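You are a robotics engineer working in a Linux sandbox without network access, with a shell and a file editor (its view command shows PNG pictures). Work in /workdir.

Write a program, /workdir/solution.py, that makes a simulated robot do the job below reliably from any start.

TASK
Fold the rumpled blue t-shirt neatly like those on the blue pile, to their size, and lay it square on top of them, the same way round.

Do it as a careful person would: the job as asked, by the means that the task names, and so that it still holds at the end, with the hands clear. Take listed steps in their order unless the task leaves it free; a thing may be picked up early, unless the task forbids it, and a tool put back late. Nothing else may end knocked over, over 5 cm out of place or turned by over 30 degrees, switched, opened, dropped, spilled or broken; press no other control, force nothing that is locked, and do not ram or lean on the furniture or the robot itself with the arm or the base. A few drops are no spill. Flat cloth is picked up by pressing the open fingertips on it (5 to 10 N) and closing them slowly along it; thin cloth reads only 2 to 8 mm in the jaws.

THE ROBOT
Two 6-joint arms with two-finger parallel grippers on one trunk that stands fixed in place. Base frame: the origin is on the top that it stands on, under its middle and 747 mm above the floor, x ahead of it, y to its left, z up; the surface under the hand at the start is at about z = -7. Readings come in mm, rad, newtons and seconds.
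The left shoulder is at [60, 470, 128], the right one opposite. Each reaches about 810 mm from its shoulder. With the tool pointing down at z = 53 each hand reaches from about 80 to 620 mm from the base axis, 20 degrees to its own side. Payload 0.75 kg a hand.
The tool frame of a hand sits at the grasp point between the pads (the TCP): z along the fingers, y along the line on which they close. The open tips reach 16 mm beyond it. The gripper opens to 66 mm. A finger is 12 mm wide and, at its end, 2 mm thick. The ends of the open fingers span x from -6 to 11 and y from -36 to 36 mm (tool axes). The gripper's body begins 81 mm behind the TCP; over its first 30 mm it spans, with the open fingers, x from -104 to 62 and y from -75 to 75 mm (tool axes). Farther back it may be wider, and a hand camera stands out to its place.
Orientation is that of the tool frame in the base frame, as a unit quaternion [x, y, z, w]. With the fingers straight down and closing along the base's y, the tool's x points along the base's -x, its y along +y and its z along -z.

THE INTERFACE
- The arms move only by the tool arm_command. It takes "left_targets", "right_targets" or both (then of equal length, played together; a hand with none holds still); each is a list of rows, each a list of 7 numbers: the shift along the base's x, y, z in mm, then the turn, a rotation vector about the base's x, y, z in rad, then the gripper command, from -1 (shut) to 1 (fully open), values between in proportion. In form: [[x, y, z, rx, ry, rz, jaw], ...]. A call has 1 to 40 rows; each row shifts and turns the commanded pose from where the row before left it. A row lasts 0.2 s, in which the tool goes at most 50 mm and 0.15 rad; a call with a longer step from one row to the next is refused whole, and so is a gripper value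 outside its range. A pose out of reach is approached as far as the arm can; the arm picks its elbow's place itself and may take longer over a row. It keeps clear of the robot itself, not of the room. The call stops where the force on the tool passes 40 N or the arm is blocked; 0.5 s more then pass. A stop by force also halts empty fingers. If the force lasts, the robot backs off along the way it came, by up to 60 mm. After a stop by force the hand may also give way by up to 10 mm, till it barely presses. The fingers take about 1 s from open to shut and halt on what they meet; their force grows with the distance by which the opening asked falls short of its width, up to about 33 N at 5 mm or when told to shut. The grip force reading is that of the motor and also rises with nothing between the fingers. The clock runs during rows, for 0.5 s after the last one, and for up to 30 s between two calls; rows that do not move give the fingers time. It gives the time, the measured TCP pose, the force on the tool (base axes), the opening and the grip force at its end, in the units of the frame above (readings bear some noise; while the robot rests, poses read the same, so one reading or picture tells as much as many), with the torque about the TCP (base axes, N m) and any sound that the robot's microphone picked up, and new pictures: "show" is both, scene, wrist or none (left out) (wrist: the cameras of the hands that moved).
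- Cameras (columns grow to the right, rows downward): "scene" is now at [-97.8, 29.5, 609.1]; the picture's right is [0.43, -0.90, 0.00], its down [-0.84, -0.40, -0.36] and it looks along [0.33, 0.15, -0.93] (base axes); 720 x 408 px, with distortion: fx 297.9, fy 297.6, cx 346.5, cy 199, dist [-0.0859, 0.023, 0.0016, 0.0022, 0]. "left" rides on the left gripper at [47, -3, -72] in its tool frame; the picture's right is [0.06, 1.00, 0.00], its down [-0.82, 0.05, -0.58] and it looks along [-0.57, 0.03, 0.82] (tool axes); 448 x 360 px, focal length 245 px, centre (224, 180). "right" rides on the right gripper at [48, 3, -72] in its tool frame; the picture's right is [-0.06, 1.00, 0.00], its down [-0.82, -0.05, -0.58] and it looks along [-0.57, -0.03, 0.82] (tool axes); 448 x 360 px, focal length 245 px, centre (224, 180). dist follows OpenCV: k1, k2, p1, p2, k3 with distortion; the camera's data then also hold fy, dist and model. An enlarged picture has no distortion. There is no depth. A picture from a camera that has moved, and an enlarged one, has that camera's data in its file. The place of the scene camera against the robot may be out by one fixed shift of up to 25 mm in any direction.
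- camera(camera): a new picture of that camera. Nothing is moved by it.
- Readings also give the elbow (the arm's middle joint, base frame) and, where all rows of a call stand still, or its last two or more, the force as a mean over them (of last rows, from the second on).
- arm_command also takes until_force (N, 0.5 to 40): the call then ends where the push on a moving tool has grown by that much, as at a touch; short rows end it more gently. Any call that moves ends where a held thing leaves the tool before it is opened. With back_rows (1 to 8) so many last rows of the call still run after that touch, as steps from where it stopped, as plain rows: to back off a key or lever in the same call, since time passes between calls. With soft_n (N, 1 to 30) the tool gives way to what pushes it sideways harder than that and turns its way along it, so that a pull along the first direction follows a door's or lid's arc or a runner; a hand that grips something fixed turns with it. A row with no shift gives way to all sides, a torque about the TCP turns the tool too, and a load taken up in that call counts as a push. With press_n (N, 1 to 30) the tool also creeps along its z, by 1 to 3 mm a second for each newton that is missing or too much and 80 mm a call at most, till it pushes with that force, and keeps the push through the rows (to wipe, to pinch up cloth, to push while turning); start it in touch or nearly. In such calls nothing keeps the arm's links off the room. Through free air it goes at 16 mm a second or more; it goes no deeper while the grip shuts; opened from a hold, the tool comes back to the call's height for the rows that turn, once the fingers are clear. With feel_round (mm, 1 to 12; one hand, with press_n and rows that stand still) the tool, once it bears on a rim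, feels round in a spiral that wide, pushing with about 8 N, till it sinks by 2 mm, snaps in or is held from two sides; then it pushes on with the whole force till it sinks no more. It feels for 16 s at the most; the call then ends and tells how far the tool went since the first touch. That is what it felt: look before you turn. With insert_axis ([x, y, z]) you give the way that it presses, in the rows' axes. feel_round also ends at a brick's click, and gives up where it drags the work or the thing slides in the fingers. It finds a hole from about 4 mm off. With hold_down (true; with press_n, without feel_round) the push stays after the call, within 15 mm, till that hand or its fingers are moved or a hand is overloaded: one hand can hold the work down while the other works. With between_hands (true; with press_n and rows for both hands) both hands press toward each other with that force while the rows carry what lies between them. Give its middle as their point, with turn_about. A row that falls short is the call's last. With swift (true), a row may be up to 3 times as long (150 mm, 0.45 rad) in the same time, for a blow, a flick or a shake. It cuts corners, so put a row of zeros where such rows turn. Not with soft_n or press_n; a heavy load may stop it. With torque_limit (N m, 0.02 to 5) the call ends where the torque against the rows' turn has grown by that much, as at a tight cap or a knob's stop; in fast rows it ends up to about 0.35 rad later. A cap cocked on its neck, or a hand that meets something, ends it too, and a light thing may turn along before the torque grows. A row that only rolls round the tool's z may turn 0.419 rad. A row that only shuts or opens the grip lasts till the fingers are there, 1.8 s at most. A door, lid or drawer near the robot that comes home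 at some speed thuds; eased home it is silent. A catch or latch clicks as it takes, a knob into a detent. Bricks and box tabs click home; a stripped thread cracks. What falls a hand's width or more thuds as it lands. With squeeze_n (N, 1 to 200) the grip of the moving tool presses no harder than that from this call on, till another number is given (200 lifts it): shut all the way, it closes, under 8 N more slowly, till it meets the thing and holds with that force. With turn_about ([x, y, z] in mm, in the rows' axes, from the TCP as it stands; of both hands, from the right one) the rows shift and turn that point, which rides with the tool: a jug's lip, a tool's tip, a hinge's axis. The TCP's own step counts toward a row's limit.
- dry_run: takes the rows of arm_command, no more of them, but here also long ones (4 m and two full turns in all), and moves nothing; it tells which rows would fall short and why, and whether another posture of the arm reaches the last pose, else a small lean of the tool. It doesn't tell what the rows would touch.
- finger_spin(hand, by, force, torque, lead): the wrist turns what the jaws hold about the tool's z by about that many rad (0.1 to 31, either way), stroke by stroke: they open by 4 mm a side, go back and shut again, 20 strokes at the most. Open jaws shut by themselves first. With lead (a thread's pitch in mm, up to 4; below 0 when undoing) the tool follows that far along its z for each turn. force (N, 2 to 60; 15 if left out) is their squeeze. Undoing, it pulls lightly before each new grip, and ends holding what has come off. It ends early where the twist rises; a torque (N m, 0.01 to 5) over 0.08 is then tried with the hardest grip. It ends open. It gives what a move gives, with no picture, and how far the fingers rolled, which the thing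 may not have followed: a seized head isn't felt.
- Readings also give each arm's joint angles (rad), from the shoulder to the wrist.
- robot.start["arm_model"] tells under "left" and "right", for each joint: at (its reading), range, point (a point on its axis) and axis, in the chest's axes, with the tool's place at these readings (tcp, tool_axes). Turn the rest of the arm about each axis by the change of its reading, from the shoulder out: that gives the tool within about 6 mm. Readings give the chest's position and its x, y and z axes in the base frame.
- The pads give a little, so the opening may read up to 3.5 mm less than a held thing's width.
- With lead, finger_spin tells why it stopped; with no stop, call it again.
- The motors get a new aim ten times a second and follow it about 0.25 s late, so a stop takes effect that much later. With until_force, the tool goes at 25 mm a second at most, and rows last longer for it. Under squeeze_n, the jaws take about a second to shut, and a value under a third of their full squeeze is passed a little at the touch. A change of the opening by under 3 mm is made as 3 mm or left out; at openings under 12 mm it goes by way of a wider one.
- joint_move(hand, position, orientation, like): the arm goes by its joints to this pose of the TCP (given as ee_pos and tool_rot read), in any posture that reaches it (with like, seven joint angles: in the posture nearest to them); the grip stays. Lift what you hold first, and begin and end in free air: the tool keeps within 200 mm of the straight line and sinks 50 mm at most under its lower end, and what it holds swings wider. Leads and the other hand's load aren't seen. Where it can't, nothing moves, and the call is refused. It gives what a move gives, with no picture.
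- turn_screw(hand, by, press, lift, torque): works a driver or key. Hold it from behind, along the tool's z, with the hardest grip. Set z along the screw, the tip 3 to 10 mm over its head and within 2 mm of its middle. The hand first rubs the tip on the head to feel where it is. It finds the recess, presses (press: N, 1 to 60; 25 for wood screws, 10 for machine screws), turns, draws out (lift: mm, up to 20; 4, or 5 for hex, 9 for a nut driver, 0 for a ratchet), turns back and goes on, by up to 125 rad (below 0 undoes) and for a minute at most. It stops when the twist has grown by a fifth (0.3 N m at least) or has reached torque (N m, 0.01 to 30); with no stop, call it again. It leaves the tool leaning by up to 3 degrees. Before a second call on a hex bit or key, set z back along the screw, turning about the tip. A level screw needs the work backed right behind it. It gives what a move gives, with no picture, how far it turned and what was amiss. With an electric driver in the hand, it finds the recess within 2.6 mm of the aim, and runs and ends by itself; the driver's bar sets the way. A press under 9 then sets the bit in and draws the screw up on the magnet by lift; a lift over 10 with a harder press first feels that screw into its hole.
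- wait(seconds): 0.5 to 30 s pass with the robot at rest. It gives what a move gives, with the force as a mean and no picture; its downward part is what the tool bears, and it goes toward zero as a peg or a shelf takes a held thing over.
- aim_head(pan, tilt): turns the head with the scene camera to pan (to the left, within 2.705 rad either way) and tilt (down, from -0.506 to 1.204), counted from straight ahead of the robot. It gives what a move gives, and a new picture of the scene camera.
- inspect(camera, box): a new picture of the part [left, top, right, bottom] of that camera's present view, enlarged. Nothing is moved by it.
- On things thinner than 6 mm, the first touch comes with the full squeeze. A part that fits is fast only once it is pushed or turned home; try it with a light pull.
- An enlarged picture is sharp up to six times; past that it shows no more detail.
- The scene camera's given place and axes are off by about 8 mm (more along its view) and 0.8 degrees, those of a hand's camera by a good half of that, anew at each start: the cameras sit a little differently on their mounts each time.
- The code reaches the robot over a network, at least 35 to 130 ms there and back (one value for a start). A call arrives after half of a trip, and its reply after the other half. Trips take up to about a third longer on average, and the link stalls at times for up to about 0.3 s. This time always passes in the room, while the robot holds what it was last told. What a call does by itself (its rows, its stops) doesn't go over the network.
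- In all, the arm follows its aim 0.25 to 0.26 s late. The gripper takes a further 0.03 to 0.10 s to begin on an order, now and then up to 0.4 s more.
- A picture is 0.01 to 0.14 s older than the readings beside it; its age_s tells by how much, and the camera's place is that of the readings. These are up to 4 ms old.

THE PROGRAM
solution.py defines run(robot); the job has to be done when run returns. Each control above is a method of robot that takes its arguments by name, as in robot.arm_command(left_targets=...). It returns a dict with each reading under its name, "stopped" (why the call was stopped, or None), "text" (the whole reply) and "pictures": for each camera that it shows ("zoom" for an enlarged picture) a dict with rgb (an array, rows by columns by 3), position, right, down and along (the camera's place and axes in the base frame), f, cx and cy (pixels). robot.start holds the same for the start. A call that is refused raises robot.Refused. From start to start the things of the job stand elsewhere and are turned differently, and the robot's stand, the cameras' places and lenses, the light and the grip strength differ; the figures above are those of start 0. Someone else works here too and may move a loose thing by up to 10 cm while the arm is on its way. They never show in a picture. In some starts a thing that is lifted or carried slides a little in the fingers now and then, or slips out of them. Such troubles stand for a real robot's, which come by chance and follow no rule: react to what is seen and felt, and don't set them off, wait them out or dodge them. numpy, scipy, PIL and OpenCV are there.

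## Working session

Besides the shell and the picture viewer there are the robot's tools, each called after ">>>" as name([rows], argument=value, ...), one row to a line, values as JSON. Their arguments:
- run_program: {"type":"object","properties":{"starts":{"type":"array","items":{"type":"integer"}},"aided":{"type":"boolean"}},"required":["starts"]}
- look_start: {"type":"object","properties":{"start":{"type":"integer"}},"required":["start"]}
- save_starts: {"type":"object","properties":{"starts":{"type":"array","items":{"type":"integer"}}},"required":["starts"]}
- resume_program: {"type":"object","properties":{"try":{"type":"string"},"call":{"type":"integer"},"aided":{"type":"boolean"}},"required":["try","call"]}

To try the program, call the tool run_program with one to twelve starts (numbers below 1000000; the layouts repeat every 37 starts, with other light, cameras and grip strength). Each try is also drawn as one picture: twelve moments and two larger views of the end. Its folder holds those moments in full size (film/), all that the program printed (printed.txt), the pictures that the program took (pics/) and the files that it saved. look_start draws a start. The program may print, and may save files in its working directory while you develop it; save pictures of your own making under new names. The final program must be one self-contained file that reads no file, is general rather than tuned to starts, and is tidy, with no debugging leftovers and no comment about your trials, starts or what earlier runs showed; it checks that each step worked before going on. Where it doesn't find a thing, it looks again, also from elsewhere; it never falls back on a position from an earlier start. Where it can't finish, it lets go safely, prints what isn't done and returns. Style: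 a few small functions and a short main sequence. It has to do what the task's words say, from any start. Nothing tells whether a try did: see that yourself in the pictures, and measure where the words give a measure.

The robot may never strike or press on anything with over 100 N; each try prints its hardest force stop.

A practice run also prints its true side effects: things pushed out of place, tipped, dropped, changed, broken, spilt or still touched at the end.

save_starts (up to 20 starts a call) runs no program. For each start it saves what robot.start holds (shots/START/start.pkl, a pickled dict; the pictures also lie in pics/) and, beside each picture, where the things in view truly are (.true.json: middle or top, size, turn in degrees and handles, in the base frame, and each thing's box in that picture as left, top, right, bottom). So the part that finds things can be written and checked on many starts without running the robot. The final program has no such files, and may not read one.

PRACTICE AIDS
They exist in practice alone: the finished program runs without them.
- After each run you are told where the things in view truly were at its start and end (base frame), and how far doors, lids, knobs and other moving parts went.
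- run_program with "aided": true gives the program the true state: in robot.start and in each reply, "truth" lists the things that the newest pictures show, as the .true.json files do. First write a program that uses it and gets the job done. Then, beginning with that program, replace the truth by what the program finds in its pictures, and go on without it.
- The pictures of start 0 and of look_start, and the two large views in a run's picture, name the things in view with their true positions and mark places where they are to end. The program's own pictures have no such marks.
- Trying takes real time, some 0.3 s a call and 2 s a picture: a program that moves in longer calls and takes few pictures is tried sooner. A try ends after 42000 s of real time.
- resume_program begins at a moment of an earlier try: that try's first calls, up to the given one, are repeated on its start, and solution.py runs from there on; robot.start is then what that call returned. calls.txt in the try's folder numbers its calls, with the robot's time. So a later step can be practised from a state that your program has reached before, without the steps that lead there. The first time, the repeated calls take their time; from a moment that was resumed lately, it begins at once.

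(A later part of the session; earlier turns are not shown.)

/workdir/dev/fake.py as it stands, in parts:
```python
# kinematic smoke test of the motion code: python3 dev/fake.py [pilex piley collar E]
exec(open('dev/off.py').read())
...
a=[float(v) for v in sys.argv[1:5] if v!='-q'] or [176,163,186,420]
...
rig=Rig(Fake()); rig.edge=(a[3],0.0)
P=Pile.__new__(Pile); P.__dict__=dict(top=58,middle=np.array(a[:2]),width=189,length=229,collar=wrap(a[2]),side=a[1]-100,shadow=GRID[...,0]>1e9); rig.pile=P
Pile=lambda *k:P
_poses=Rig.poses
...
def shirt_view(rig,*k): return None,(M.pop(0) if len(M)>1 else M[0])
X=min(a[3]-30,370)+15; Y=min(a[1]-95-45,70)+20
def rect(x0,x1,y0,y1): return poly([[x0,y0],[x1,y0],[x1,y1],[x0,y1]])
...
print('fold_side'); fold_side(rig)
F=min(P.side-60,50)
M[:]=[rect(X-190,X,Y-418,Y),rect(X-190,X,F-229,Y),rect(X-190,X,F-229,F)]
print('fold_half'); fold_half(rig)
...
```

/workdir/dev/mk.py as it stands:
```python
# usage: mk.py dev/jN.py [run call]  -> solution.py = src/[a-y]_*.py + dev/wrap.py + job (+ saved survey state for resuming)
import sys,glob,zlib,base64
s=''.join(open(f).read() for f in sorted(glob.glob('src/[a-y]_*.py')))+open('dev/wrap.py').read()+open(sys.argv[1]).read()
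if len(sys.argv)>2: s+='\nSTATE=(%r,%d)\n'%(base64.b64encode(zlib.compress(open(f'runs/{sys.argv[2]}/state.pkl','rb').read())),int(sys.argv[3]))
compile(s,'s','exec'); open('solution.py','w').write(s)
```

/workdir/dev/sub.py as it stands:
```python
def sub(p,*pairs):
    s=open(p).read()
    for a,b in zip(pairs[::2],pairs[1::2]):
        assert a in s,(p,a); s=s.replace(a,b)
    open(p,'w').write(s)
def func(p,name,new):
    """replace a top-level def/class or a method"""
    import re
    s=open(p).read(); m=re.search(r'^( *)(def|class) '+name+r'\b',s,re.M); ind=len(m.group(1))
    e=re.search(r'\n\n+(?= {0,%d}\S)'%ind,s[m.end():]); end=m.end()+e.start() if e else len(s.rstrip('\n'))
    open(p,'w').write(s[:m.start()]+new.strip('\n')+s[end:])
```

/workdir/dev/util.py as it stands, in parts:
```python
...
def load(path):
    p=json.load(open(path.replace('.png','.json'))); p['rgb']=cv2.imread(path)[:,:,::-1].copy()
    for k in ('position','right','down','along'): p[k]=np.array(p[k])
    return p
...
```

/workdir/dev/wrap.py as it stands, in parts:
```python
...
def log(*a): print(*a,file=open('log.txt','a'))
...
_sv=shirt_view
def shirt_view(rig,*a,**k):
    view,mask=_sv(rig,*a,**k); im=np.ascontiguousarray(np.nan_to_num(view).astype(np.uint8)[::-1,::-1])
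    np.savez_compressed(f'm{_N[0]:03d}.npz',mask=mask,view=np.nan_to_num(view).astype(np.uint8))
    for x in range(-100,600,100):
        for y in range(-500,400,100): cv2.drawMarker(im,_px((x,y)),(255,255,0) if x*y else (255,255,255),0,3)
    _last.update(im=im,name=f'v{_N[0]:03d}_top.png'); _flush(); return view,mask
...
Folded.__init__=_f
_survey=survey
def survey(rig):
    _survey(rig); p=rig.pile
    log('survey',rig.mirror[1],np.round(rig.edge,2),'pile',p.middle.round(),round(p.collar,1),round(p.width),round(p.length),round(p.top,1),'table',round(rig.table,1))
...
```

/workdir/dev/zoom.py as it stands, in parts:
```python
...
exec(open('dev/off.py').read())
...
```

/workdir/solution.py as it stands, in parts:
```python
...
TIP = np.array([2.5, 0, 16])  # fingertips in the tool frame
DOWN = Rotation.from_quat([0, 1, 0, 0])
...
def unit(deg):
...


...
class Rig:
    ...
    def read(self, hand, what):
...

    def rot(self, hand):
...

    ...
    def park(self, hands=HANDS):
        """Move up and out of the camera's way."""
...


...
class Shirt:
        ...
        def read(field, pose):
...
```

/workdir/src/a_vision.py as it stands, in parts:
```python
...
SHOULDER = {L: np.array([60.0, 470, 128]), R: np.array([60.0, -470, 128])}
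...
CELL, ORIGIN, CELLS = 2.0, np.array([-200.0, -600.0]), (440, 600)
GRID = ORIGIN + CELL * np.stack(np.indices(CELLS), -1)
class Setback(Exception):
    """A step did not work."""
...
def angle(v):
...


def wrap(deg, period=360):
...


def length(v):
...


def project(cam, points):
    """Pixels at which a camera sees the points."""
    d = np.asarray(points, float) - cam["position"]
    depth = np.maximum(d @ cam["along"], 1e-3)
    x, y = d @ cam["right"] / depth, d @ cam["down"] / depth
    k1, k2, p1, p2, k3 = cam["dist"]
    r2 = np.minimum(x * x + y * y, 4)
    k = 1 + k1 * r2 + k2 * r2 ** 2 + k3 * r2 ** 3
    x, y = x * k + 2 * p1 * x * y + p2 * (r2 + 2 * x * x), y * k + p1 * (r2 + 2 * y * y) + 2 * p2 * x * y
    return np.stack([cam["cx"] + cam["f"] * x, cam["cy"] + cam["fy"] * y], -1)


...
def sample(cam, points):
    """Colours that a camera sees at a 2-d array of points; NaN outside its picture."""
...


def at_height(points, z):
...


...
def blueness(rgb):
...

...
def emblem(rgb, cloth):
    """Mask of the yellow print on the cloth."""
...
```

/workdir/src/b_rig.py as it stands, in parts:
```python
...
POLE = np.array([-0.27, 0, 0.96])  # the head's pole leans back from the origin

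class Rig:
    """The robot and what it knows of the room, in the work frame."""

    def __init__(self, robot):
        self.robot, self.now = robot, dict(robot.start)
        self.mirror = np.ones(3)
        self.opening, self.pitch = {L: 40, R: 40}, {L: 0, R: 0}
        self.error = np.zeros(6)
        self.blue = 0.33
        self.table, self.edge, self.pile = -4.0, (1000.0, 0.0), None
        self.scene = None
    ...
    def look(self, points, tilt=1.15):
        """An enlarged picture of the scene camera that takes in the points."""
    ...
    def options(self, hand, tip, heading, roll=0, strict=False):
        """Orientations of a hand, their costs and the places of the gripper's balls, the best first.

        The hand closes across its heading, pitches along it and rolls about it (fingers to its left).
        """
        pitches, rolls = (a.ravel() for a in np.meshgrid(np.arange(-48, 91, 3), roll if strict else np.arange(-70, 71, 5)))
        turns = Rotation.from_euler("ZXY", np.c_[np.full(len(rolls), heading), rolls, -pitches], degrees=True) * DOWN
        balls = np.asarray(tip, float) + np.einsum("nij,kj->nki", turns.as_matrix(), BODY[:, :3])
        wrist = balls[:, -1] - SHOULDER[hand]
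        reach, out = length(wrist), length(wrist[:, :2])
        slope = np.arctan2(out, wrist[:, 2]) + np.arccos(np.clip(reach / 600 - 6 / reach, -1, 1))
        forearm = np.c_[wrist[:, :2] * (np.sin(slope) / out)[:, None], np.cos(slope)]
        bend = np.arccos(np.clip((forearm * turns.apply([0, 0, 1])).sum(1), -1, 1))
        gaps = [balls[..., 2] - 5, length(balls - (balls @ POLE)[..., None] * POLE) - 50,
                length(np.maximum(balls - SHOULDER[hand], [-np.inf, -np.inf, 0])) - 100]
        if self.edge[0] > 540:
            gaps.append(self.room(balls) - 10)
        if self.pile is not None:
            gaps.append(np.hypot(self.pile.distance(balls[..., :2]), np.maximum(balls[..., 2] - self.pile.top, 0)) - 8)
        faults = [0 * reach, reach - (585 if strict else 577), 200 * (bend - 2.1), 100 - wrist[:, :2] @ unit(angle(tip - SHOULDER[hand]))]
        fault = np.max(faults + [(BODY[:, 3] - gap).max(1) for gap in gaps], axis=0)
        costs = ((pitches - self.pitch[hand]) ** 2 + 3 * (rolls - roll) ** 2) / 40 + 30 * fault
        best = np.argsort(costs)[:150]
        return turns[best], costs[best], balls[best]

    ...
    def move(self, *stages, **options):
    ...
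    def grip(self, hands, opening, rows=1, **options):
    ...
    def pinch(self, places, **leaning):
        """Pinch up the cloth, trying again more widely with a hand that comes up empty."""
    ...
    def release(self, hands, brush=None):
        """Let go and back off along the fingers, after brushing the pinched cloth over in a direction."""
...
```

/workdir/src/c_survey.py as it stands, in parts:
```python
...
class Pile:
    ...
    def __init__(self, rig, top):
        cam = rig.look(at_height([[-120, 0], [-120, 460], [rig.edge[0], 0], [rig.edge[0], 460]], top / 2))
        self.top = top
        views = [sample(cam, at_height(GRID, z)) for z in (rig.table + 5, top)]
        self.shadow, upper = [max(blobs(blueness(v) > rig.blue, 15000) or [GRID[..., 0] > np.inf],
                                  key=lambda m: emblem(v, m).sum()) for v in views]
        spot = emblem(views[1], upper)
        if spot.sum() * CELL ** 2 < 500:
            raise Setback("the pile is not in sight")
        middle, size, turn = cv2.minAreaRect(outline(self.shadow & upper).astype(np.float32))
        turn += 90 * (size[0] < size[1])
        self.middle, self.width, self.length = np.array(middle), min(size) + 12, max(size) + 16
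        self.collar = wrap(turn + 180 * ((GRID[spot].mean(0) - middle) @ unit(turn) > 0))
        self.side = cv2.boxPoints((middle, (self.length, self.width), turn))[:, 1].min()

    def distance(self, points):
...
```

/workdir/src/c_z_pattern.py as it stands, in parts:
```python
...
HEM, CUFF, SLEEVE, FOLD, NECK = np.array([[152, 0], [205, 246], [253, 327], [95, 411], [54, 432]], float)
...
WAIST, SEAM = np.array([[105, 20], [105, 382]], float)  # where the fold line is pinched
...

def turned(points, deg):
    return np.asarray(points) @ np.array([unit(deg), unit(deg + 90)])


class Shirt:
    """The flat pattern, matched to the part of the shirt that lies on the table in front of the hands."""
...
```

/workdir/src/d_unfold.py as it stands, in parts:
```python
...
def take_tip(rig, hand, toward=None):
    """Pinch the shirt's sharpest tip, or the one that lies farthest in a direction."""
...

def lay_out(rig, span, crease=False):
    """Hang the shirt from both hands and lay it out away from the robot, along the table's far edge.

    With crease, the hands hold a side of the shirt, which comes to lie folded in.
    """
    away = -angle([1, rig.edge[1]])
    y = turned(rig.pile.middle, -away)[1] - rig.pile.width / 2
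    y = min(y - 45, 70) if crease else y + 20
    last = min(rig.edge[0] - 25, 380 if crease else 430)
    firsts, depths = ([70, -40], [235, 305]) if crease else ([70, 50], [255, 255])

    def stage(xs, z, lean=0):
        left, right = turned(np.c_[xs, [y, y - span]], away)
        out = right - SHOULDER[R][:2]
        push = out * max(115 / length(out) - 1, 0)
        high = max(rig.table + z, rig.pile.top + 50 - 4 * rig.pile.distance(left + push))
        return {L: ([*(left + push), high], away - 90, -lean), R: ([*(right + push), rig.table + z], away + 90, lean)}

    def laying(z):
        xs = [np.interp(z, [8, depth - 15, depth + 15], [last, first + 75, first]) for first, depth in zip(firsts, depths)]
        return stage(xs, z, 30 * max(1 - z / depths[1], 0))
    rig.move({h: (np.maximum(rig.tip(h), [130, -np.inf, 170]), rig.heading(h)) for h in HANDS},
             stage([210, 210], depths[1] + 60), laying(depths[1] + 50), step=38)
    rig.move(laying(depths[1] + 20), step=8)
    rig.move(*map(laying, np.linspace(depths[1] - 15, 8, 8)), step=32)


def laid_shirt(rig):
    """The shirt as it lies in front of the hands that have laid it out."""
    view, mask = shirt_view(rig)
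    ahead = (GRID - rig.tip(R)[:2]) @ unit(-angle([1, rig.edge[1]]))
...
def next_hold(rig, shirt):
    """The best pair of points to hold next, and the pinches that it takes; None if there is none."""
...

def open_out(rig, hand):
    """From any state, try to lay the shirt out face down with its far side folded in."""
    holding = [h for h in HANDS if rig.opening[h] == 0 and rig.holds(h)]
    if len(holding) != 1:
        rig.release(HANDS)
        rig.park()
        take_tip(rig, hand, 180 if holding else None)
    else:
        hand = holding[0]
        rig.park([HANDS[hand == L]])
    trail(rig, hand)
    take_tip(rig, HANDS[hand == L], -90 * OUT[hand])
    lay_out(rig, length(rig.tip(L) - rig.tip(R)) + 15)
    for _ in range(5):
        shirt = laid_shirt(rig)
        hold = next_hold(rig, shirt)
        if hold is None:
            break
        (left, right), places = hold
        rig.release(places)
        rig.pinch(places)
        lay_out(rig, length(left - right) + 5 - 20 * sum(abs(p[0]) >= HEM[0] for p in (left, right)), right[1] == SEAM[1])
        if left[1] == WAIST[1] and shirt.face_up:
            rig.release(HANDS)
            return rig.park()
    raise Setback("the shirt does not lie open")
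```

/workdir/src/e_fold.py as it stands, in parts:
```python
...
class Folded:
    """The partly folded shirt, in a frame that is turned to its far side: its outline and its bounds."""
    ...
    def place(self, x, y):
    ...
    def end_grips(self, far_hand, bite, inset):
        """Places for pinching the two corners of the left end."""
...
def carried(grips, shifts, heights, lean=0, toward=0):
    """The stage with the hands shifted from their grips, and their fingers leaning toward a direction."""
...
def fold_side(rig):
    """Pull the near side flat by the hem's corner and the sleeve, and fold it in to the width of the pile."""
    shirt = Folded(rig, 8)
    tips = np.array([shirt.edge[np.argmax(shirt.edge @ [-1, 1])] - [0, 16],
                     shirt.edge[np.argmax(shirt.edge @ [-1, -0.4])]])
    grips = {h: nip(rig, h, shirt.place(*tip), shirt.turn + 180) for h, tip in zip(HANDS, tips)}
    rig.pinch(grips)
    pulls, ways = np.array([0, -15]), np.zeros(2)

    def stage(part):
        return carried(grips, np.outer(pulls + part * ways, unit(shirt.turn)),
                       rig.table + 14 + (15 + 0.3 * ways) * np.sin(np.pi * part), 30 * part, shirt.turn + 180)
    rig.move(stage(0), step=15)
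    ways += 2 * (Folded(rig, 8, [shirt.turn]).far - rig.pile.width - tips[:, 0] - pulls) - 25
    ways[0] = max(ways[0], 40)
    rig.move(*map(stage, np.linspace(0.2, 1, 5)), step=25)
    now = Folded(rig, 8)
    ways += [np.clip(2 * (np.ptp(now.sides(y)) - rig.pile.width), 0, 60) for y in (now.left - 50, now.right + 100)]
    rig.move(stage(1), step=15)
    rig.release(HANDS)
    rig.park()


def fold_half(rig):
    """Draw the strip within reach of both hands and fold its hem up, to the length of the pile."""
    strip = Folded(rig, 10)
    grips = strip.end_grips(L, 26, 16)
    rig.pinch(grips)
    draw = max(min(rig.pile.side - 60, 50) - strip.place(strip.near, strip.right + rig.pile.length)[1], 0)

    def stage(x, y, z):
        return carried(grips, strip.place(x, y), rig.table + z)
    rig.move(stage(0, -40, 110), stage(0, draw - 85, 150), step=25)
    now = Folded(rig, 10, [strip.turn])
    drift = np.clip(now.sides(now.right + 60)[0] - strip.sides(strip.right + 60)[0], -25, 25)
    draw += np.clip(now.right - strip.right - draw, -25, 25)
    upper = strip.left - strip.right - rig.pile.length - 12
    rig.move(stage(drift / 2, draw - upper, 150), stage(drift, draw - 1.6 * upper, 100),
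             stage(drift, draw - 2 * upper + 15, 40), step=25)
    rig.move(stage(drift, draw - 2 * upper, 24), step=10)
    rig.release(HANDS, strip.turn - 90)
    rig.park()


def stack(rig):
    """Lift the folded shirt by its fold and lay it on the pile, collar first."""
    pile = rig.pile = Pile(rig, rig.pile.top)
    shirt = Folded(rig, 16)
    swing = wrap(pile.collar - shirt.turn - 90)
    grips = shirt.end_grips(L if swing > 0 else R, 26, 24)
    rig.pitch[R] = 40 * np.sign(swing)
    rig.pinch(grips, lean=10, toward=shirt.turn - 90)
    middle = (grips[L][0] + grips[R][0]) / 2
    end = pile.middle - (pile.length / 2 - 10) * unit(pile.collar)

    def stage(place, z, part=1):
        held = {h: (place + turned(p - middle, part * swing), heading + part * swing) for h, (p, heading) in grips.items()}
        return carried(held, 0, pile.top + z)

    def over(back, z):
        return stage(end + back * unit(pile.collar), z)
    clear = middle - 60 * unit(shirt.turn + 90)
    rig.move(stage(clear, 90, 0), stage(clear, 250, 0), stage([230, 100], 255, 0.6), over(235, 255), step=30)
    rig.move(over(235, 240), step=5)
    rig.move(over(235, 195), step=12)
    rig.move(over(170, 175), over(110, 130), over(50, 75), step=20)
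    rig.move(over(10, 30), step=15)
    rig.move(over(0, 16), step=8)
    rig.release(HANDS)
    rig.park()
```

```bash
cd /workdir && grep -l dry_run dev/*.py; python3 - <<'E'
import pickle,glob
f=sorted(glob.glob('shots/*/start.pkl'))[0]
s=pickle.load(open(f,'rb'))
for j in s['arm_model']['right']['joints'] if 'joints' in s['arm_model']['right'] else s['arm_model']['right'].items(): print(j)
L=pickle.load(open('dev/layouts.pkl','rb'))
print(type(L)); 
print(list(L.items())[0] if isinstance(L,dict) else L[0])
E
grep -h -B3 -A8 dry_run dev/e1[0-9].py dev/j*.py | head -50
```

```text
dev/j2.py
('at', [0.00209, -0.06807, 0.0, 1.73206, -0.00192, 1.48981, -0.00367])
('range', [[-3.05433, 3.05433], [-1.81514, 1.22173], [0.0, 0.0], [0.03491, 3.10669], [-3.05433, 3.05433], [-1.8326, 2.19911], [-3.05433, 3.05433]])
('point', [[60.0, -470.0, -48.0], [60.0, -470.0, 0.0], [60.0, -470.0, 0.0], [99.0, -469.9, 303.4], [298.2, -469.5, 284.8], [397.7, -469.3, 275.5], [396.4, -469.5, 170.7]])
('axis', [[0.0, 0.0, 1.0], [-0.0021, 1.0, 0.0], [0.0, 0.0, 0.0], [-0.0021, 1.0, 0.0], [0.9957, 0.0021, -0.0931], [-0.0023, 1.0, -0.0018], [-0.0122, -0.0019, -0.9999]])
('slides', [False, False, False, False, False, False, False])
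('tcp', [395.4, -469.7, 75.7])
('tool_axes', [[-0.9999, -0.0051, 0.0114], [-0.0051, 1.0, -0.0018], [-0.0114, -0.0019, -0.9999]])
<class 'dict'>
(0, (([135.0, -229.0, 45.0], -93.0), [189.0, 171.0, 18.0], (np.float64(636.0), np.float64(0.05000000000000021))))
        turn=Rotation.from_rotvec(np.radians(tilt)*np.array([*unit(lean-90),0]))*Rotation.from_euler('z',heading,degrees=True)*DOWN
        p=np.array(tip,float)-turn.apply(TIP)-rig.read(hand,'ee_pos')
        rows=[[*(p+via),*(turn*rig.rot(hand).inv()).as_rotvec(),0.2],[*(-via),0,0,0,0.2]]
        r=rig.robot.dry_run(**{hand+'_targets':[list(map(float,x)) for x in rows]})
        out.append((hand,np.array(tip),heading,tilt,lean,turn.as_quat(),r['text']))
    for i in range(260):
        b=rng.uniform(-70,110); r=rng.uniform(70,170); z=rng.choice([0,0,0,62,62,150,260,370])
        tip=np.r_[r*unit(b)-[0.2*z,0],z]
        dry(L,tip,rng.uniform(-200,20),rng.choice([0,0,15,30]),b+180+rng.uniform(-70,70),np.r_[100*unit(b),40])
    for i in range(200):
        b=rng.uniform(-10,130); r=rng.uniform(90,200); z=rng.choice([0,0,0,62,150,260,370])
        tip=np.r_[r*unit(b)+[60,-470],z]
```

```bash
cd /workdir && python3 - <<'E'
import pickle,numpy as np
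L=pickle.load(open('dev/layouts.pkl','rb'))
o=[]
for k,((p,yaw),h,(E,s)) in sorted(L.items(),key=lambda kv:kv[1][2][0]):
    o.append(f"{k}: P{int(p[0])},{int(p[1])} y{int(yaw)} H{int(h[0])},{int(h[1])} E{int(E)},{s:.2f}")
for i in range(0,len(o),3): print(' | '.join(o[i:i+3]))
E
cat dev/j2.py | head -8; tail -4 dev/j2.py
```

```text
def job(rig):
    rig.park(rise=0)
    rng=np.random.default_rng(0); out=[]
    def dry(hand,tip,heading,tilt,lean,via):
        turn=Rotation.from_rotvec(np.radians(tilt)*np.array([*unit(lean-90),0]))*Rotation.from_euler('z',heading,degrees=True)*DOWN
        p=np.array(tip,float)-turn.apply(TIP)-rig.read(hand,'ee_pos')
        rows=[[*(p+via),*(turn*rig.rot(hand).inv()).as_rotvec(),0.2],[*(-via),0,0,0,0.2]]
        r=rig.robot.dry_run(**{hand+'_targets':[list(map(float,x)) for x in rows]})
        b=rng.uniform(-10,130); r=rng.uniform(90,200); z=rng.choice([0,0,0,62,150,260,370])
        tip=np.r_[r*unit(b)+[60,-470],z]
        dry(R,tip,b+rng.uniform(-100,100),rng.choice([0,0,15,30]),rng.uniform(0,360),np.r_[100*unit(b),40 if z<300 else -40])
    _pk.dump(out,open('dry.pkl','wb'))Traceback (most recent call last):
  File "<stdin>", line 4, in <module>
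  File "<stdin>", line 4, in <lambda>
TypeError: 'NoneType' object is not subscriptable
```

```bash
cd /workdir && python3 - <<'E'
import pickle,numpy as np
L=pickle.load(open('dev/layouts.pkl','rb'))
o=[]
for k,v in sorted(L.items(),key=lambda kv:(kv[1][2] or [0])[0]):
    try:
        (p,yaw),h,(E,s)=v
        o.append(f"{k}: P{int(p[0])},{int(p[1])} y{int(yaw)} H{int(h[0])},{int(h[1])} E{int(E)},{s:.2f}")
    except Exception: o.append(f'{k}: {v}')
for i in range(0,len(o),3): print(' | '.join(o[i:i+3]))
E
```

```text
7: (([121.0, -224.0, 47.0], -96.0), [182.0, 146.0, 21.0], None) | 9: (([160.0, -225.0, 50.0], -94.0), [225.0, 192.0, 24.0], None) | 10: (([198.0, 261.0, 45.0], 90.0), [165.0, -198.0, 18.0], None)
13: (([172.0, 247.0, 45.0], 93.0), [238.0, -104.0, 19.0], None) | 14: (([257.0, 242.0, 50.0], 84.0), [255.0, -147.0, 24.0], None) | 16: (([175.0, 239.0, 47.0], 91.0), [224.0, -90.0, 20.0], None)
17: (([209.0, 201.0, 48.0], 95.0), [283.0, -221.0, 21.0], None) | 20: (([168.0, 249.0, 44.0], 91.0), [240.0, -166.0, 17.0], None) | 22: (([202.0, 172.0, 47.0], 90.0), [235.0, -209.0, 21.0], None)
29: (([241.0, 240.0, 45.0], 90.0), [206.0, -161.0, 18.0], None) | 30: (([188.0, 239.0, 50.0], 89.0), [211.0, -172.0, 23.0], None) | 33: (([216.0, 239.0, 44.0], 94.0), [286.0, -161.0, 18.0], None)
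36: (([210.0, 226.0, 45.0], 89.0), [262.0, -180.0, 19.0], None) | 18: (None, [36.0, -176.0, 25.0], (np.float64(252.0), np.float64(-0.10999999999999993))) | 19: P49,183 y93 H58,-216 E332,-0.06
12: P155,195 y84 H153,-241 E360,0.12 | 32: P122,195 y95 H201,-236 E364,-0.09 | 35: P107,232 y96 H107,-203 E364,-0.10
6: P137,192 y92 H147,-170 E368,-0.04 | 23: P114,224 y96 H126,-220 E368,-0.10 | 2: P184,232 y87 H200,-207 E400,0.04
26: P188,191 y91 H246,-270 E416,-0.01 | 8: P176,163 y96 H295,-241 E420,-0.10 | 15: P163,267 y97 H161,225 E424,-0.12
11: P205,158 y92 H253,-268 E432,-0.03 | 28: P199,168 y93 H199,-179 E432,-0.06 | 31: P229,207 y84 H147,-218 E432,0.10
5: P203,244 y94 H262,-199 E440,-0.07 | 25: P216,209 y89 H224,-83 E440,0.01 | 34: P233,211 y85 H179,-214 E440,0.09
3: P240,218 y91 H228,-202 E468,-0.02 | 21: P237,298 y93 H279,-72 E480,-0.05 | 1: P255,279 y90 H290,-128 E484,-0.01
4: P84,-241 y-94 H179,192 E592,0.08 | 24: P123,-234 y-88 H70,-185 E608,-0.02 | 27: P124,-239 y-91 H101,208 E612,0.01
0: P135,-229 y-93 H189,171 E636,0.05
```

```bash
cd /workdir && cat > dev/j5.py <<'E'
def job(rig):
    rig.park()
    import itertools
    out=[]
    def dry(hand,tip,heading,tilt,lean,via):
        turn=Rotation.from_rotvec(np.radians(tilt)*np.array([*unit(lean-90),0]))*Rotation.from_euler('z',heading,degrees=True)*DOWN
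        p=np.array(tip,float)-turn.apply(TIP)-rig.read(hand,'ee_pos')
        rows=[[*(p+via),*(turn*rig.rot(hand).inv()).as_rotvec(),0.2],[*(-via),0,0,0,0.2]]
        r=rig.robot.dry_run(**{hand+'_targets':[list(map(float,x)) for x in rows]})
        out.append((hand,np.array(tip),heading,tilt,lean,turn.as_quat(),r['text']))
    for y,z,lean,tilt,heading in itertools.product((110,135,160),(80,230,320),(90,120,150),(25,40,55,70),(90,-70)):
        dry(R,[-90,y,z],heading,tilt,lean,np.array([240,0,0]))
    _pk.dump(out,open('dry.pkl','wb'))
E
python3 dev/mk.py dev/j5.py && tail -3 solution.py
```

```text
    for y,z,lean,tilt,heading in itertools.product((110,135,160),(80,230,320),(90,120,150),(25,40,55,70),(90,-70)):
        dry(R,[-90,y,z],heading,tilt,lean,np.array([240,0,0]))
    _pk.dump(out,open('dry.pkl','wb'))
```

```bash
cd /workdir && python3 - <<'E'
import pickle,glob,re,collections
f=glob.glob('runs/*/dry.pkl'); print(f)
d=pickle.load(open(f[-1],'rb'))
c=collections.Counter(re.sub(r'-?\d+(\.\d+)?','N',x[-1]) for x in d)
for k,v in c.most_common(4): print(v,k[:500])
E
```

```text
['runs/022_start40/dry.pkl']
271 every row is in reach
48 right hand would fall short: row N (row N: the arm would meet the robot's body; short by N mm and N rad; no clear posture reaches the last pose from here)
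29 left hand would fall short: row N, N (row N: joint N at its end (N is at the shoulder); short by N mm and N rad; no clear posture reaches the last pose from here)
20 right hand would fall short: row N (row N: the arm would meet the robot's body; short by N mm and N rad; no clear posture reaches the last pose from here; it does with the tool turned by [N, N, N] rad about the base axes)
```

>>> run_program(starts=[40], aided=true)

```text
start 40: the program ran to its end; ended at 31 s after 217 calls; force stops 0; side effects: none; picture: runs/032_start40/film.png
truly, at the start (base frame, mm): rumpled blue t-shirt middle [228.0, -202.0, 24.0], its own corners (two of the hem, then the upper outer ends) [[209.0, -200.0, 0.0], [257.0, -247.0, 0.0], [288.0, -276.0, 4.0], [145.0, -148.0, 0.0]], the middle of its top edge [259.0, -313.0, 0.0], 24% lying open; folded blue t-shirt middle [240.0, 218.0, 51.0], turned 91.0 degrees; folded blue t-shirt middle [227.0, 218.0, 29.0], turned 92.0 degrees; folded blue t-shirt middle [235.0, 215.0, 9.0], turned 89.0 degrees
truly, at the end (base frame, mm): rumpled blue t-shirt middle [228.0, -202.0, 24.0], its own corners (two of the hem, then the upper outer ends) [[209.0, -200.0, 0.0], [257.0, -247.0, 0.0], [288.0, -276.0, 4.0], [145.0, -148.0, 0.0]], the middle of its top edge [259.0, -313.0, 0.0], 24% lying open; folded blue t-shirt middle [240.0, 218.0, 51.0], turned 91.0 degrees; folded blue t-shirt middle [227.0, 218.0, 29.0], turned 92.0 degrees; folded blue t-shirt middle [235.0, 215.0, 9.0], turned 89.0 degrees
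```

```bash
cd /workdir && python3 - <<'E'
import pickle,re,collections
d=pickle.load(open('runs/032_start40/dry.pkl','rb'))
print(d[0][-1][:300])
T=collections.defaultdict(list)
for h,tip,hd,tilt,lean,q,t in d:
    m=re.findall(r'short by (\d+) mm',t)
    c='B' if 'body' in t else 'J'+re.search(r'joint (\d)',t)[1] if 'joint' in t else 'r' if m else ''
    if re.search(r'short: row 1',t): c+='!'
    T[(hd,lean,tilt)].append(f"{-90+int(m[-1]) if m else -90}{c}")
print('cols y110 z80,230,320 | y135 | y160')
for k in sorted(T): print(k,' '.join(T[k]))
E
```

```text
right hand would fall short: row 2 (row 2: the arm would meet the robot's body; short by 102.0 mm and 0.0 rad; no clear posture reaches the last pose from here; it does with the tool turned by [0.0, -0.227, -0.122] rad about the base axes)
cols y110 z80,230,320 | y135 | y160
(-70, 90, 25) -90B -90B -90! -90B -90B -90! -90B -90! -90!
(-70, 90, 40) -90B -90B -90B -90B -90B -90B -90B -90B -90!
(-70, 90, 55) -90B -90B -90B -90B -90B -90B -90J6 -90J6 -90J6
(-70, 90, 70) -90B -90B -90J6 -90B -90 -90J6 -90J4 -90J6 -90J6
(-70, 120, 25) -90B -90B -90! -90B -90! -90! -90B -90! -90!
(-70, 120, 40) -90B -90B -90B -90B -90B -90! -90B -90B -90!
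(-70, 120, 55) -90B -90B -90B -90B -90B -90B -90B -90B -90
(-70, 120, 70) -90B -90B -90B -90B -90B -90B -90B -90B -90B
(-70, 150, 25) -90B -90! -90J5! -90B -90! -90J5! -90! -90! -90J5!
(-70, 150, 40) -90B -90! -90J5! -90B -90! -90J5! -90J2! -90! -90J5!
(-70, 150, 55) -90B -90B -90! -90B -90! -90! -90B -90! -90J5!
(-70, 150, 70) -90B -90B -90! -90B -90 -90! -90B -90! -90!
(90, 90, 25) -90B -90B -90! -90B -90B -90! -90B -90! -90!
(90, 90, 40) -90B -90B -90B -90B -90B -90B -90B -90B -90!
(90, 90, 55) -90B -90B -90B -90B -90B -90B -90B -90B -90B
(90, 90, 70) -90B -90J4 -90B -90J4 -90B -90B -90J4 -90 -90B
(90, 120, 25) -90B -90B -90! -90B -90! -90! -90B -90! -90!
(90, 120, 40) -90B -90B -90B -90B -90 -90! -90B -90 -90!
(90, 120, 55) -90B -90B -90B -90B -90 -90 -90B -90 -90
(90, 120, 70) -90B -90B -90B -90B -90B -90B -90B -90 -90
(90, 150, 25) -90B -90! -90! -90B -90! -90! -90! -90! -90!
(90, 150, 40) -90 -90! -90! -90 -90! -90! -90 -90! -90!
(90, 150, 55) -90B -90 -90! -90 -90! -90! -90 -90! -90!
(90, 150, 70) -90B -90 -90 -90 -90 -90! -90 -90! -90!
```

```bash
cd /workdir && python3 - <<'E'
import pickle,re,collections
d=pickle.load(open('runs/032_start40/dry.pkl','rb'))
T=collections.defaultdict(list)
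for h,tip,hd,tilt,lean,q,t in d:
    m=re.findall(r'short by ([\d.]+) mm',t)
    c='' if 'body' in t else 'J'+re.search(r'joint (\d)',t)[1] if 'joint' in t else 'r' if m else ''
    T[(hd,lean,tilt)].append('!' if re.search(r'short: row 1',t) else f"{-90+round(float(m[-1])) if m else -90}{c}")
for k in sorted(T): print(k,' | '.join(' '.join(T[k][i:i+3]) for i in (0,3,6)))
E
```

```text
(-70, 90, 25) 44 -5 ! | -8 -41 ! | -2 ! !
(-70, 90, 40) 69 18 -11 | 5 -44 -74 | 3 -45 !
(-70, 90, 55) 83 32 3 | 70 22 -7 | 32J6 -15J6 -46J6
(-70, 90, 70) 101 42 20J6 | 96 61r 17J6 | 58J4 42J6 9J6
(-70, 120, 25) -31 -81 ! | -30 ! ! | -42 ! !
(-70, 120, 40) 26 -22 -50 | -26 -75 ! | -28 -78 !
(-70, 120, 55) 37 -13 -43 | 22 -28 -59 | -5 -64 -90
(-70, 120, 70) 40 -10 -39 | 29 -19 -50 | 17 -50 -80
(-70, 150, 25) -51 ! ! | -55 ! ! | ! ! !
(-70, 150, 40) -62 ! ! | -55 ! ! | ! ! !
(-70, 150, 55) -34 -83 ! | -41 ! ! | -50 ! !
(-70, 150, 70) -28 -78 ! | -27 -90 ! | -37 ! !
(90, 90, 25) 12 -39 ! | -13 -40 ! | 3 ! !
(90, 90, 40) 38 -11 -50 | 6 -42 -71 | 0 -50 !
(90, 90, 55) 82 32 2 | 38 -23 -54 | 29 -30 -59
(90, 90, 70) 98 64J4 12 | 68J4 -13 -36 | 68J4 73r -36
(90, 120, 25) -16 -65 ! | -43 ! ! | -42 ! !
(90, 120, 40) -6 -56 -84 | -67 -90 ! | -70 -90 !
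(90, 120, 55) 23 -27 -59 | -4 -90 -90 | -78 -90 -90
(90, 120, 70) 32 -19 -51 | 15 -38 -67 | -50 -90 -90
(90, 150, 25) -78 ! ! | -79 ! ! | ! ! !
(90, 150, 40) -90 ! ! | -90 ! ! | -90 ! !
(90, 150, 55) -45 -90 ! | -90 ! ! | -90 ! !
(90, 150, 70) -29 -90 -90 | -90 -90 ! | -90 ! !
```

```bash
cd /workdir
cat dev/off.py; python3 dev/zoom.py 3 340 031_start38:1:256,280,59,170 031_start40:1:241,217,58,170 031_start58:1:238,299,56,170 031_start38:-1:256,280,82,170 031_start40:-1:241,217,81,170 031_start58:-1:238,299,79,170; ls runs/031_start40 runs/031_start40/film
```

```text
# offline helpers: exec(open('dev/off.py').read())
import sys,glob,json,os
sys.path.insert(0,'/workdir')
from dev.util import load,grid,save
if os.path.exists('tmp/a.png'): os.remove('tmp/a.png')
for f in sorted(glob.glob('src/[a-y]_*.py')): exec(open(f).read())
def ld(f):
    p=load(f); p['dist']=np.array(p.get('dist') or [0]*5,float); p.setdefault('fy',p['f']); return p
def px(p): return tuple(((np.asarray(p[:2])-ORIGIN)/CELL).round().astype(int)[::-1].tolist())
runs/031_start40:
calls.txt
film
film.png
log.txt
m014.npz
m023.npz
m032.npz
m043.npz
m054.npz
m068.npz
m076.npz
m078.npz
m083.npz
m090.npz
m098.npz
pics
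printed.txt
solution.py
state.pkl
v014_top.png
v023_top.png
v032_top.png
v043_top.png
v054_top.png
v068_top.png
v076_top.png
v078_top.png
v083_top.png
v090_top.png
v098_top.png

runs/031_start40/film:
00_0s.png
01_16s.png
02_28s.png
03_46s.png
04_65s.png
05_86s.png
06_96s.png
07_115s.png
08_137s.png
09_167s.png
10_192s.png
11_221s.png
```

View /workdir/tmp/a.png

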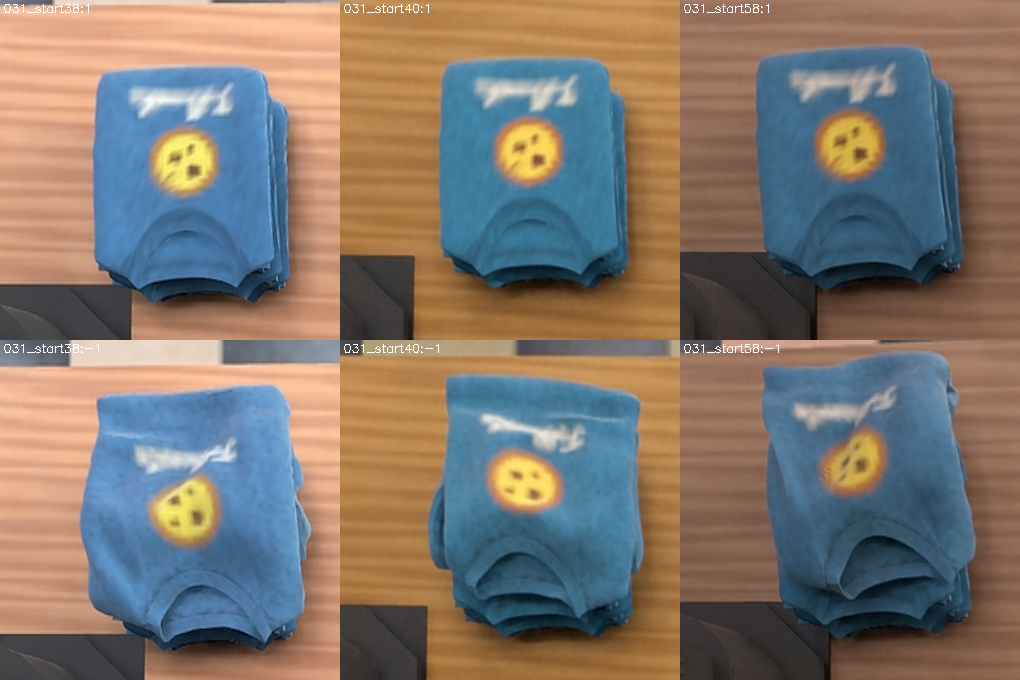

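```bash
cd /workdir && cat > tmp/ed.py <<'E'
exec(open('dev/sub.py').read())
sub('src/b_rig.py',
'''        gaps = [balls[..., 2] - 5, length(balls - (balls @ POLE)[..., None] * POLE) - 50,
''','''        gaps = [balls[..., 2] - 5, off_pole(balls), off_pole(balls[:, -1:] - forearm[:, None] * np.c_[0:180:30]),
''',
'''

class Rig:''','''

def off_pole(points):
    return length(points - (points @ POLE)[..., None] * POLE) - 50


class Rig:''')
sub('src/c_survey.py',
'''        self.collar = wrap(turn + 180 * ((GRID[spot].mean(0) - middle) @ unit(turn) > 0))
''','''        self.emblem = GRID[spot].mean(0)
        self.collar = wrap(turn + 180 * ((self.emblem - middle) @ unit(turn) > 0))
''',
'''

def shirt_view(''','''
    def offset(self, rig):
        """How far the print of a shirt on the pile lies from that of the pile: toward the collar, and across."""
        z = self.top + 24
        view = sample(rig.look(at_height(self.middle + 190 * unit(np.r_[0:360:45]).T, z)), at_height(GRID, z))
        cloth = ndimage.binary_fill_holes(blueness(view) > rig.blue)
        spot = emblem(view, cloth & (self.distance(GRID) < 50))
        if spot.sum() * CELL ** 2 < 500:
            return None
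        return turned(GRID[spot].mean(0) - self.emblem, -self.collar)


def shirt_view(''')
sub('src/c_z_pattern.py','''def turned(points, deg):
    return np.asarray(points) @ np.array([unit(deg), unit(deg + 90)])


''','')
sub('src/a_vision.py','''def project(''','''def turned(points, deg):
    return np.asarray(points) @ np.array([unit(deg), unit(deg + 90)])


def project(''')
func('src/d_unfold.py','lay_out','''
def lay_out(rig, span, crease=False):
    """Hang the shirt from both hands and lay it out away from the robot, along the table's far edge.

    With crease, the hands hold a side of the shirt, which comes to lie folded in.
    """
    away = -angle([1, rig.edge[1]])
    y = turned(rig.pile.middle, -away)[1] - rig.pile.width / 2
    y = min(y - 45, 70) if crease else min(y, 150) + 20 - 0.8 * np.clip(480 - span, 0, 150)
    last = min(rig.edge[0] - 18, 372 if crease else 430)
    firsts, depths = ([70, -40], [235, 305]) if crease else ([70, 50], [255, 255]) if span > 440 else ([0, 0], [400, 400])

    def stage(xs, z, lean=0):
        left, right = turned(np.c_[xs, [y, y - span]], away)
        out = right - SHOULDER[R][:2]
        push = out * max(115 / length(out) - 1, 0)
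        high = max(rig.table + z, rig.pile.top + 50 - 4 * rig.pile.distance(left + push))
        return {L: ([*(left + push), high], away - 90, -lean), R: ([*(right + push), rig.table + z], away + 90, lean)}

    def ahead(z, first, depth):
        wiped = np.clip(last - 1.1 * (depth - 23), first + 35, first + 75)
        return np.interp(z, [max(depth - 15 - (last - wiped) / 1.1, 8), depth - 15, depth + 15], [last, wiped, first])

    def laying(z):
        return stage([ahead(z, *side) for side in zip(firsts, depths)], z, 30 * max(1 - z / 280, 0))
    rig.move({h: (np.maximum(rig.tip(h), [130, -np.inf, 170]), rig.heading(h)) for h in HANDS},
             stage([210, 210], depths[1] + 60), laying(depths[1] + 50), step=38)
    rig.move(laying(depths[1] + 20), step=8)
    rig.move(*map(laying, np.linspace(depths[1] - 15, 8, 8)), step=32)
''')
func('src/d_unfold.py','open_out','''
def open_out(rig):
    """From any state, try to lay the shirt out face down with its far side folded in."""
    take_tip(rig, R)
    trail(rig)
    take_tip(rig, L, 90)
    lay_out(rig, length(rig.tip(L) - rig.tip(R)) + 15)
    for _ in range(STEPS):
        shirt = laid_shirt(rig)
        hold = next_hold(rig, shirt)
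        if hold is None:
            rig.release([L])
            take_tip(rig, L, 180)
            lay_out(rig, length(rig.tip(L) - rig.tip(R)))
            continue
        (left, right), places = hold
        rig.release(places)
        rig.pinch(places)
        lay_out(rig, length(left - right) + 5 - 20 * sum(abs(p[0]) >= HEM[0] for p in (left, right)), right[1] == SEAM[1])
        if left[1] == WAIST[1] and shirt.face_up:
            rig.release(HANDS)
            return rig.park()
    raise Setback("the shirt does not lie open")
''')
func('src/d_unfold.py','trail','''
def trail(rig):
    """Let the shirt hang from the right hand and lay it out toward the right, lowest point first."""
    here = rig.tip(R)
    x, y = np.clip(rig.edge[0] - 160, 170, 240), min(rig.pile.side - 60, 60)
    rig.move({R: ([(here[0] + x) / 2, here[1], 250], rig.heading(R))}, {R: ([x, y - 80, 450], 70)}, {R: ([x, y, 520], 70)})
    rig.grip([R], 0, 4)
    rig.move(*[{R: ([x, y - gone, z], 75)} for gone, z in ((0, 470), (140, 350), (270, 230))],
             {R: ([240, y - 480, 25], 90)}, step=32)
''')
sub('src/e_fold.py',
'''    pulls, ways = np.array([0, -15]), np.zeros(2)

    def stage(part):
        return carried(grips, np.outer(pulls + part * ways, unit(shirt.turn)),''',
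'''    grips[R] = grips[R][0] + shirt.place(0, -22), grips[R][1] + 10
    ways = np.zeros(2)

    def stage(part):
        return carried(grips, np.outer(part * ways, unit(shirt.turn)),''',
'''- tips[:, 0] - pulls) - 25''','''- tips[:, 0]) - [25, 35]''',
'''    draw = max(min(rig.pile.side - 60, 50) - ''','''    fold = min(rig.pile.side - 60, 50 if abs(rig.pile.collar) > 90 else 0)
    draw = max(fold - ''',
'''rig.pile.length - 12''','''rig.pile.length - 5''')
func('src/e_fold.py','stack','''
def stack(rig):
    """Lift the folded shirt by its fold and draw it over the pile till its print lies above theirs."""
    pile = rig.pile = Pile(rig, rig.pile.top)
    shirt = Folded(rig, 16)
    swing = wrap(pile.collar - shirt.turn - 90)
    far, near = HANDS if swing > 0 else HANDS[::-1]
    grips = shirt.end_grips(far, 26, 24)
    rig.pitch[near] = 40
    rig.pinch(grips, lean=10 * (swing > 0), toward=shirt.turn - 90)
    half = (grips[far][0] - grips[near][0]) @ unit(shirt.turn) / 2
    clear = (grips[L][0] + grips[R][0]) / 2 + shirt.place(0, -60)

    def stage(place, z, part=1):
        heading = shirt.turn + part * swing
        points = {far: place + half * unit(heading), near: place - half * unit(heading)}
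        bearings = {h: angle(points[h] - SHOULDER[h][:2]) for h in HANDS}
        return {h: ([*points[h], pile.top + z], np.clip(heading, b - 158, b + 158)) for h, b in bearings.items()}

    def over(back, z, aside=0):
        return stage(pile.middle + turned([back + 22 - pile.length / 2, aside], pile.collar), z)
    rig.move(stage(clear, 90, 0), stage(clear, 240, 0), stage([220, 100], 250, 0.6), over(228, 250), step=30)
    rig.move(over(228, 225), step=8)
    rig.move(over(228, 160), step=15)
    rig.move(over(150, 152), over(105, 120), over(70, 75), step=20)
    rig.move(over(35, 32), step=15)
    offset = pile.offset(rig)
    along, across = np.clip([35, 0] if offset is None else offset, [15, -12], [50, 12])
    rig.move(over(35 - along, 16, -across), step=8)
    rig.release(HANDS)
    rig.park()
''')
sub('dev/wrap.py','_survey=survey','''_of=Pile.offset
def _o(s,rig):
    r=_of(s,rig); log('OFFSET',None if r is None else r.round()); return r
Pile.offset=_o
_survey=survey''')
open('dev/j4.py','w').write('''STEPS=7
def job(rig):
    if rig.pile is None: survey(rig)
    open_out(rig)
    log('== fold_side'); fold_side(rig)
    log('== fold_half'); fold_half(rig)
    log('== stack'); stack(rig)
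    rig.pile.offset(rig)
''')
sub('dev/fake.py','Pile=lambda *k:P','Pile.offset=lambda *k:None\nPile=lambda *k:P','X=min(a[3]-30,370)+15','X=min(a[3]-18,372)','F=min(P.side-60,50)','F=min(P.side-60,50 if abs(P.collar)>90 else 0)','rect(X-190,X,F-229,F)]','rect(X-197,X-7,F-229,F-15)]')
E
python3 tmp/ed.py && for a in "130 231 3 636" "114 224 186 368"; do echo == $a; python3 dev/fake.py $a | sed -n '/^stack/,$p' | sed 's/, /,/g'; done
```

```text
== 130 231 3 636
stack
   l [198,-22,113] h-0 r0 p39 c0 | r [342,-22,113] h-0 r0 p-0 c0
   l [198,-22,48] h-0 r0 p39 c0 | r [342,-22,48] h-0 r0 p-0 c0
   l [198,-22,11] h-0 r0 p39 c0 | r [342,-22,11] h-0 r0 p-0 c0
   l [198,-82,148] h-0 r0 p48 c2 | r [342,-82,148] h-0 r0 p-0 c0
   l [198,-82,298] h-0 r-25 p45 c48 | r [342,-82,298] h-0 r5 p15 c8
   l [176,157,308] h-52 r0 p39 c0 | r [264,43,308] h-52 r20 p-27 c48
   l [262,310,308] h-87 r0 p39 c0 | r [269,166,308] h-86 r35 p-48 c149
   l [262,310,283] h-87 r0 p39 c0 | r [269,166,283] h-86 r25 p-48 c104
   l [262,310,218] h-87 r0 p39 c0 | r [269,166,218] h-86 r-0 p-48 c58
   l [184,306,210] h-87 r0 p36 c0 | r [191,162,210] h-80 r5 p-39 c40
   l [139,304,178] h-87 r0 p24 c6 | r [146,160,178] h-76 r0 p-33 c27
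   l [104,302,133] h-87 r-5 p21 c11 | r [111,158,133] h-73 r0 p-27 c18
   l [69,300,90] h-87 r0 p6 c29 | r [76,156,90] h-69 r5 p-24 c16
   l [34,298,74] h-87 r5 p9 c26 | r [41,154,74] h-66 r0 p-21 c11
   l [30,305,168] h-87 r0 p18 c12 | r [48,139,166] h-66 r5 p-24 c16
   l [30,305,168] h-87 r0 p-0 c0 | r [48,139,166] h-66 r5 p-24 c16
   l [300,480,240] h-45 r0 p-0 c0 | r [300,-480,240] h45 r0 p-0 c0
== 114 224 186 368
stack
   l [322,30,113] h-0 r-10 p-0 c0 | r [174,30,113] h-0 r-10 p39 c0
   l [322,30,48] h-0 r-10 p-0 c0 | r [174,30,48] h-0 r-10 p39 c0
   l [322,30,11] h-0 r-10 p-0 c0 | r [174,30,11] h-0 r-10 p39 c0
   l [322,-30,148] h0 r-5 p12 c5 | r [174,-30,148] h-0 r0 p39 c0
   l [322,-30,298] h-0 r-25 p21 c58 | r [174,-30,298] h-0 r0 p39 c0
   l [260,162,308] h58 r0 p-0 c0 | r [180,38,308] h58 r0 p39 c0
   l [-28,283,308] h43 r0 p-0 c0 | r [-13,136,308] h96 r5 p42 c2
   l [-28,283,283] h43 r0 p-0 c0 | r [-13,136,283] h96 r5 p39 c2
   l [-28,283,218] h43 r0 p-0 c0 | r [-13,136,218] h96 r0 p30 c2
   l [49,292,210] h64 r0 p-0 c0 | r [65,144,210] h96 r0 p39 c0
   l [94,296,178] h79 r0 p-0 c0 | r [109,149,178] h96 r0 p39 c0
   l [129,300,133] h90 r0 p-0 c0 | r [144,153,133] h96 r0 p39 c0
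   l [163,304,90] h96 r0 p-0 c0 | r [179,156,90] h96 r0 p39 c0
   l [198,307,74] h96 r0 p-0 c0 | r [214,160,74] h96 r0 p39 c0
   l [198,307,169] h96 r0 p-0 c0 | r [217,132,159] h96 r0 p39 c0
   l [198,307,169] h96 r0 p-0 c0 | r [217,132,159] h96 r0 p27 c18
   l [300,480,240] h-45 r0 p-0 c0 | r [300,-480,240] h45 r0 p-0 c0
```

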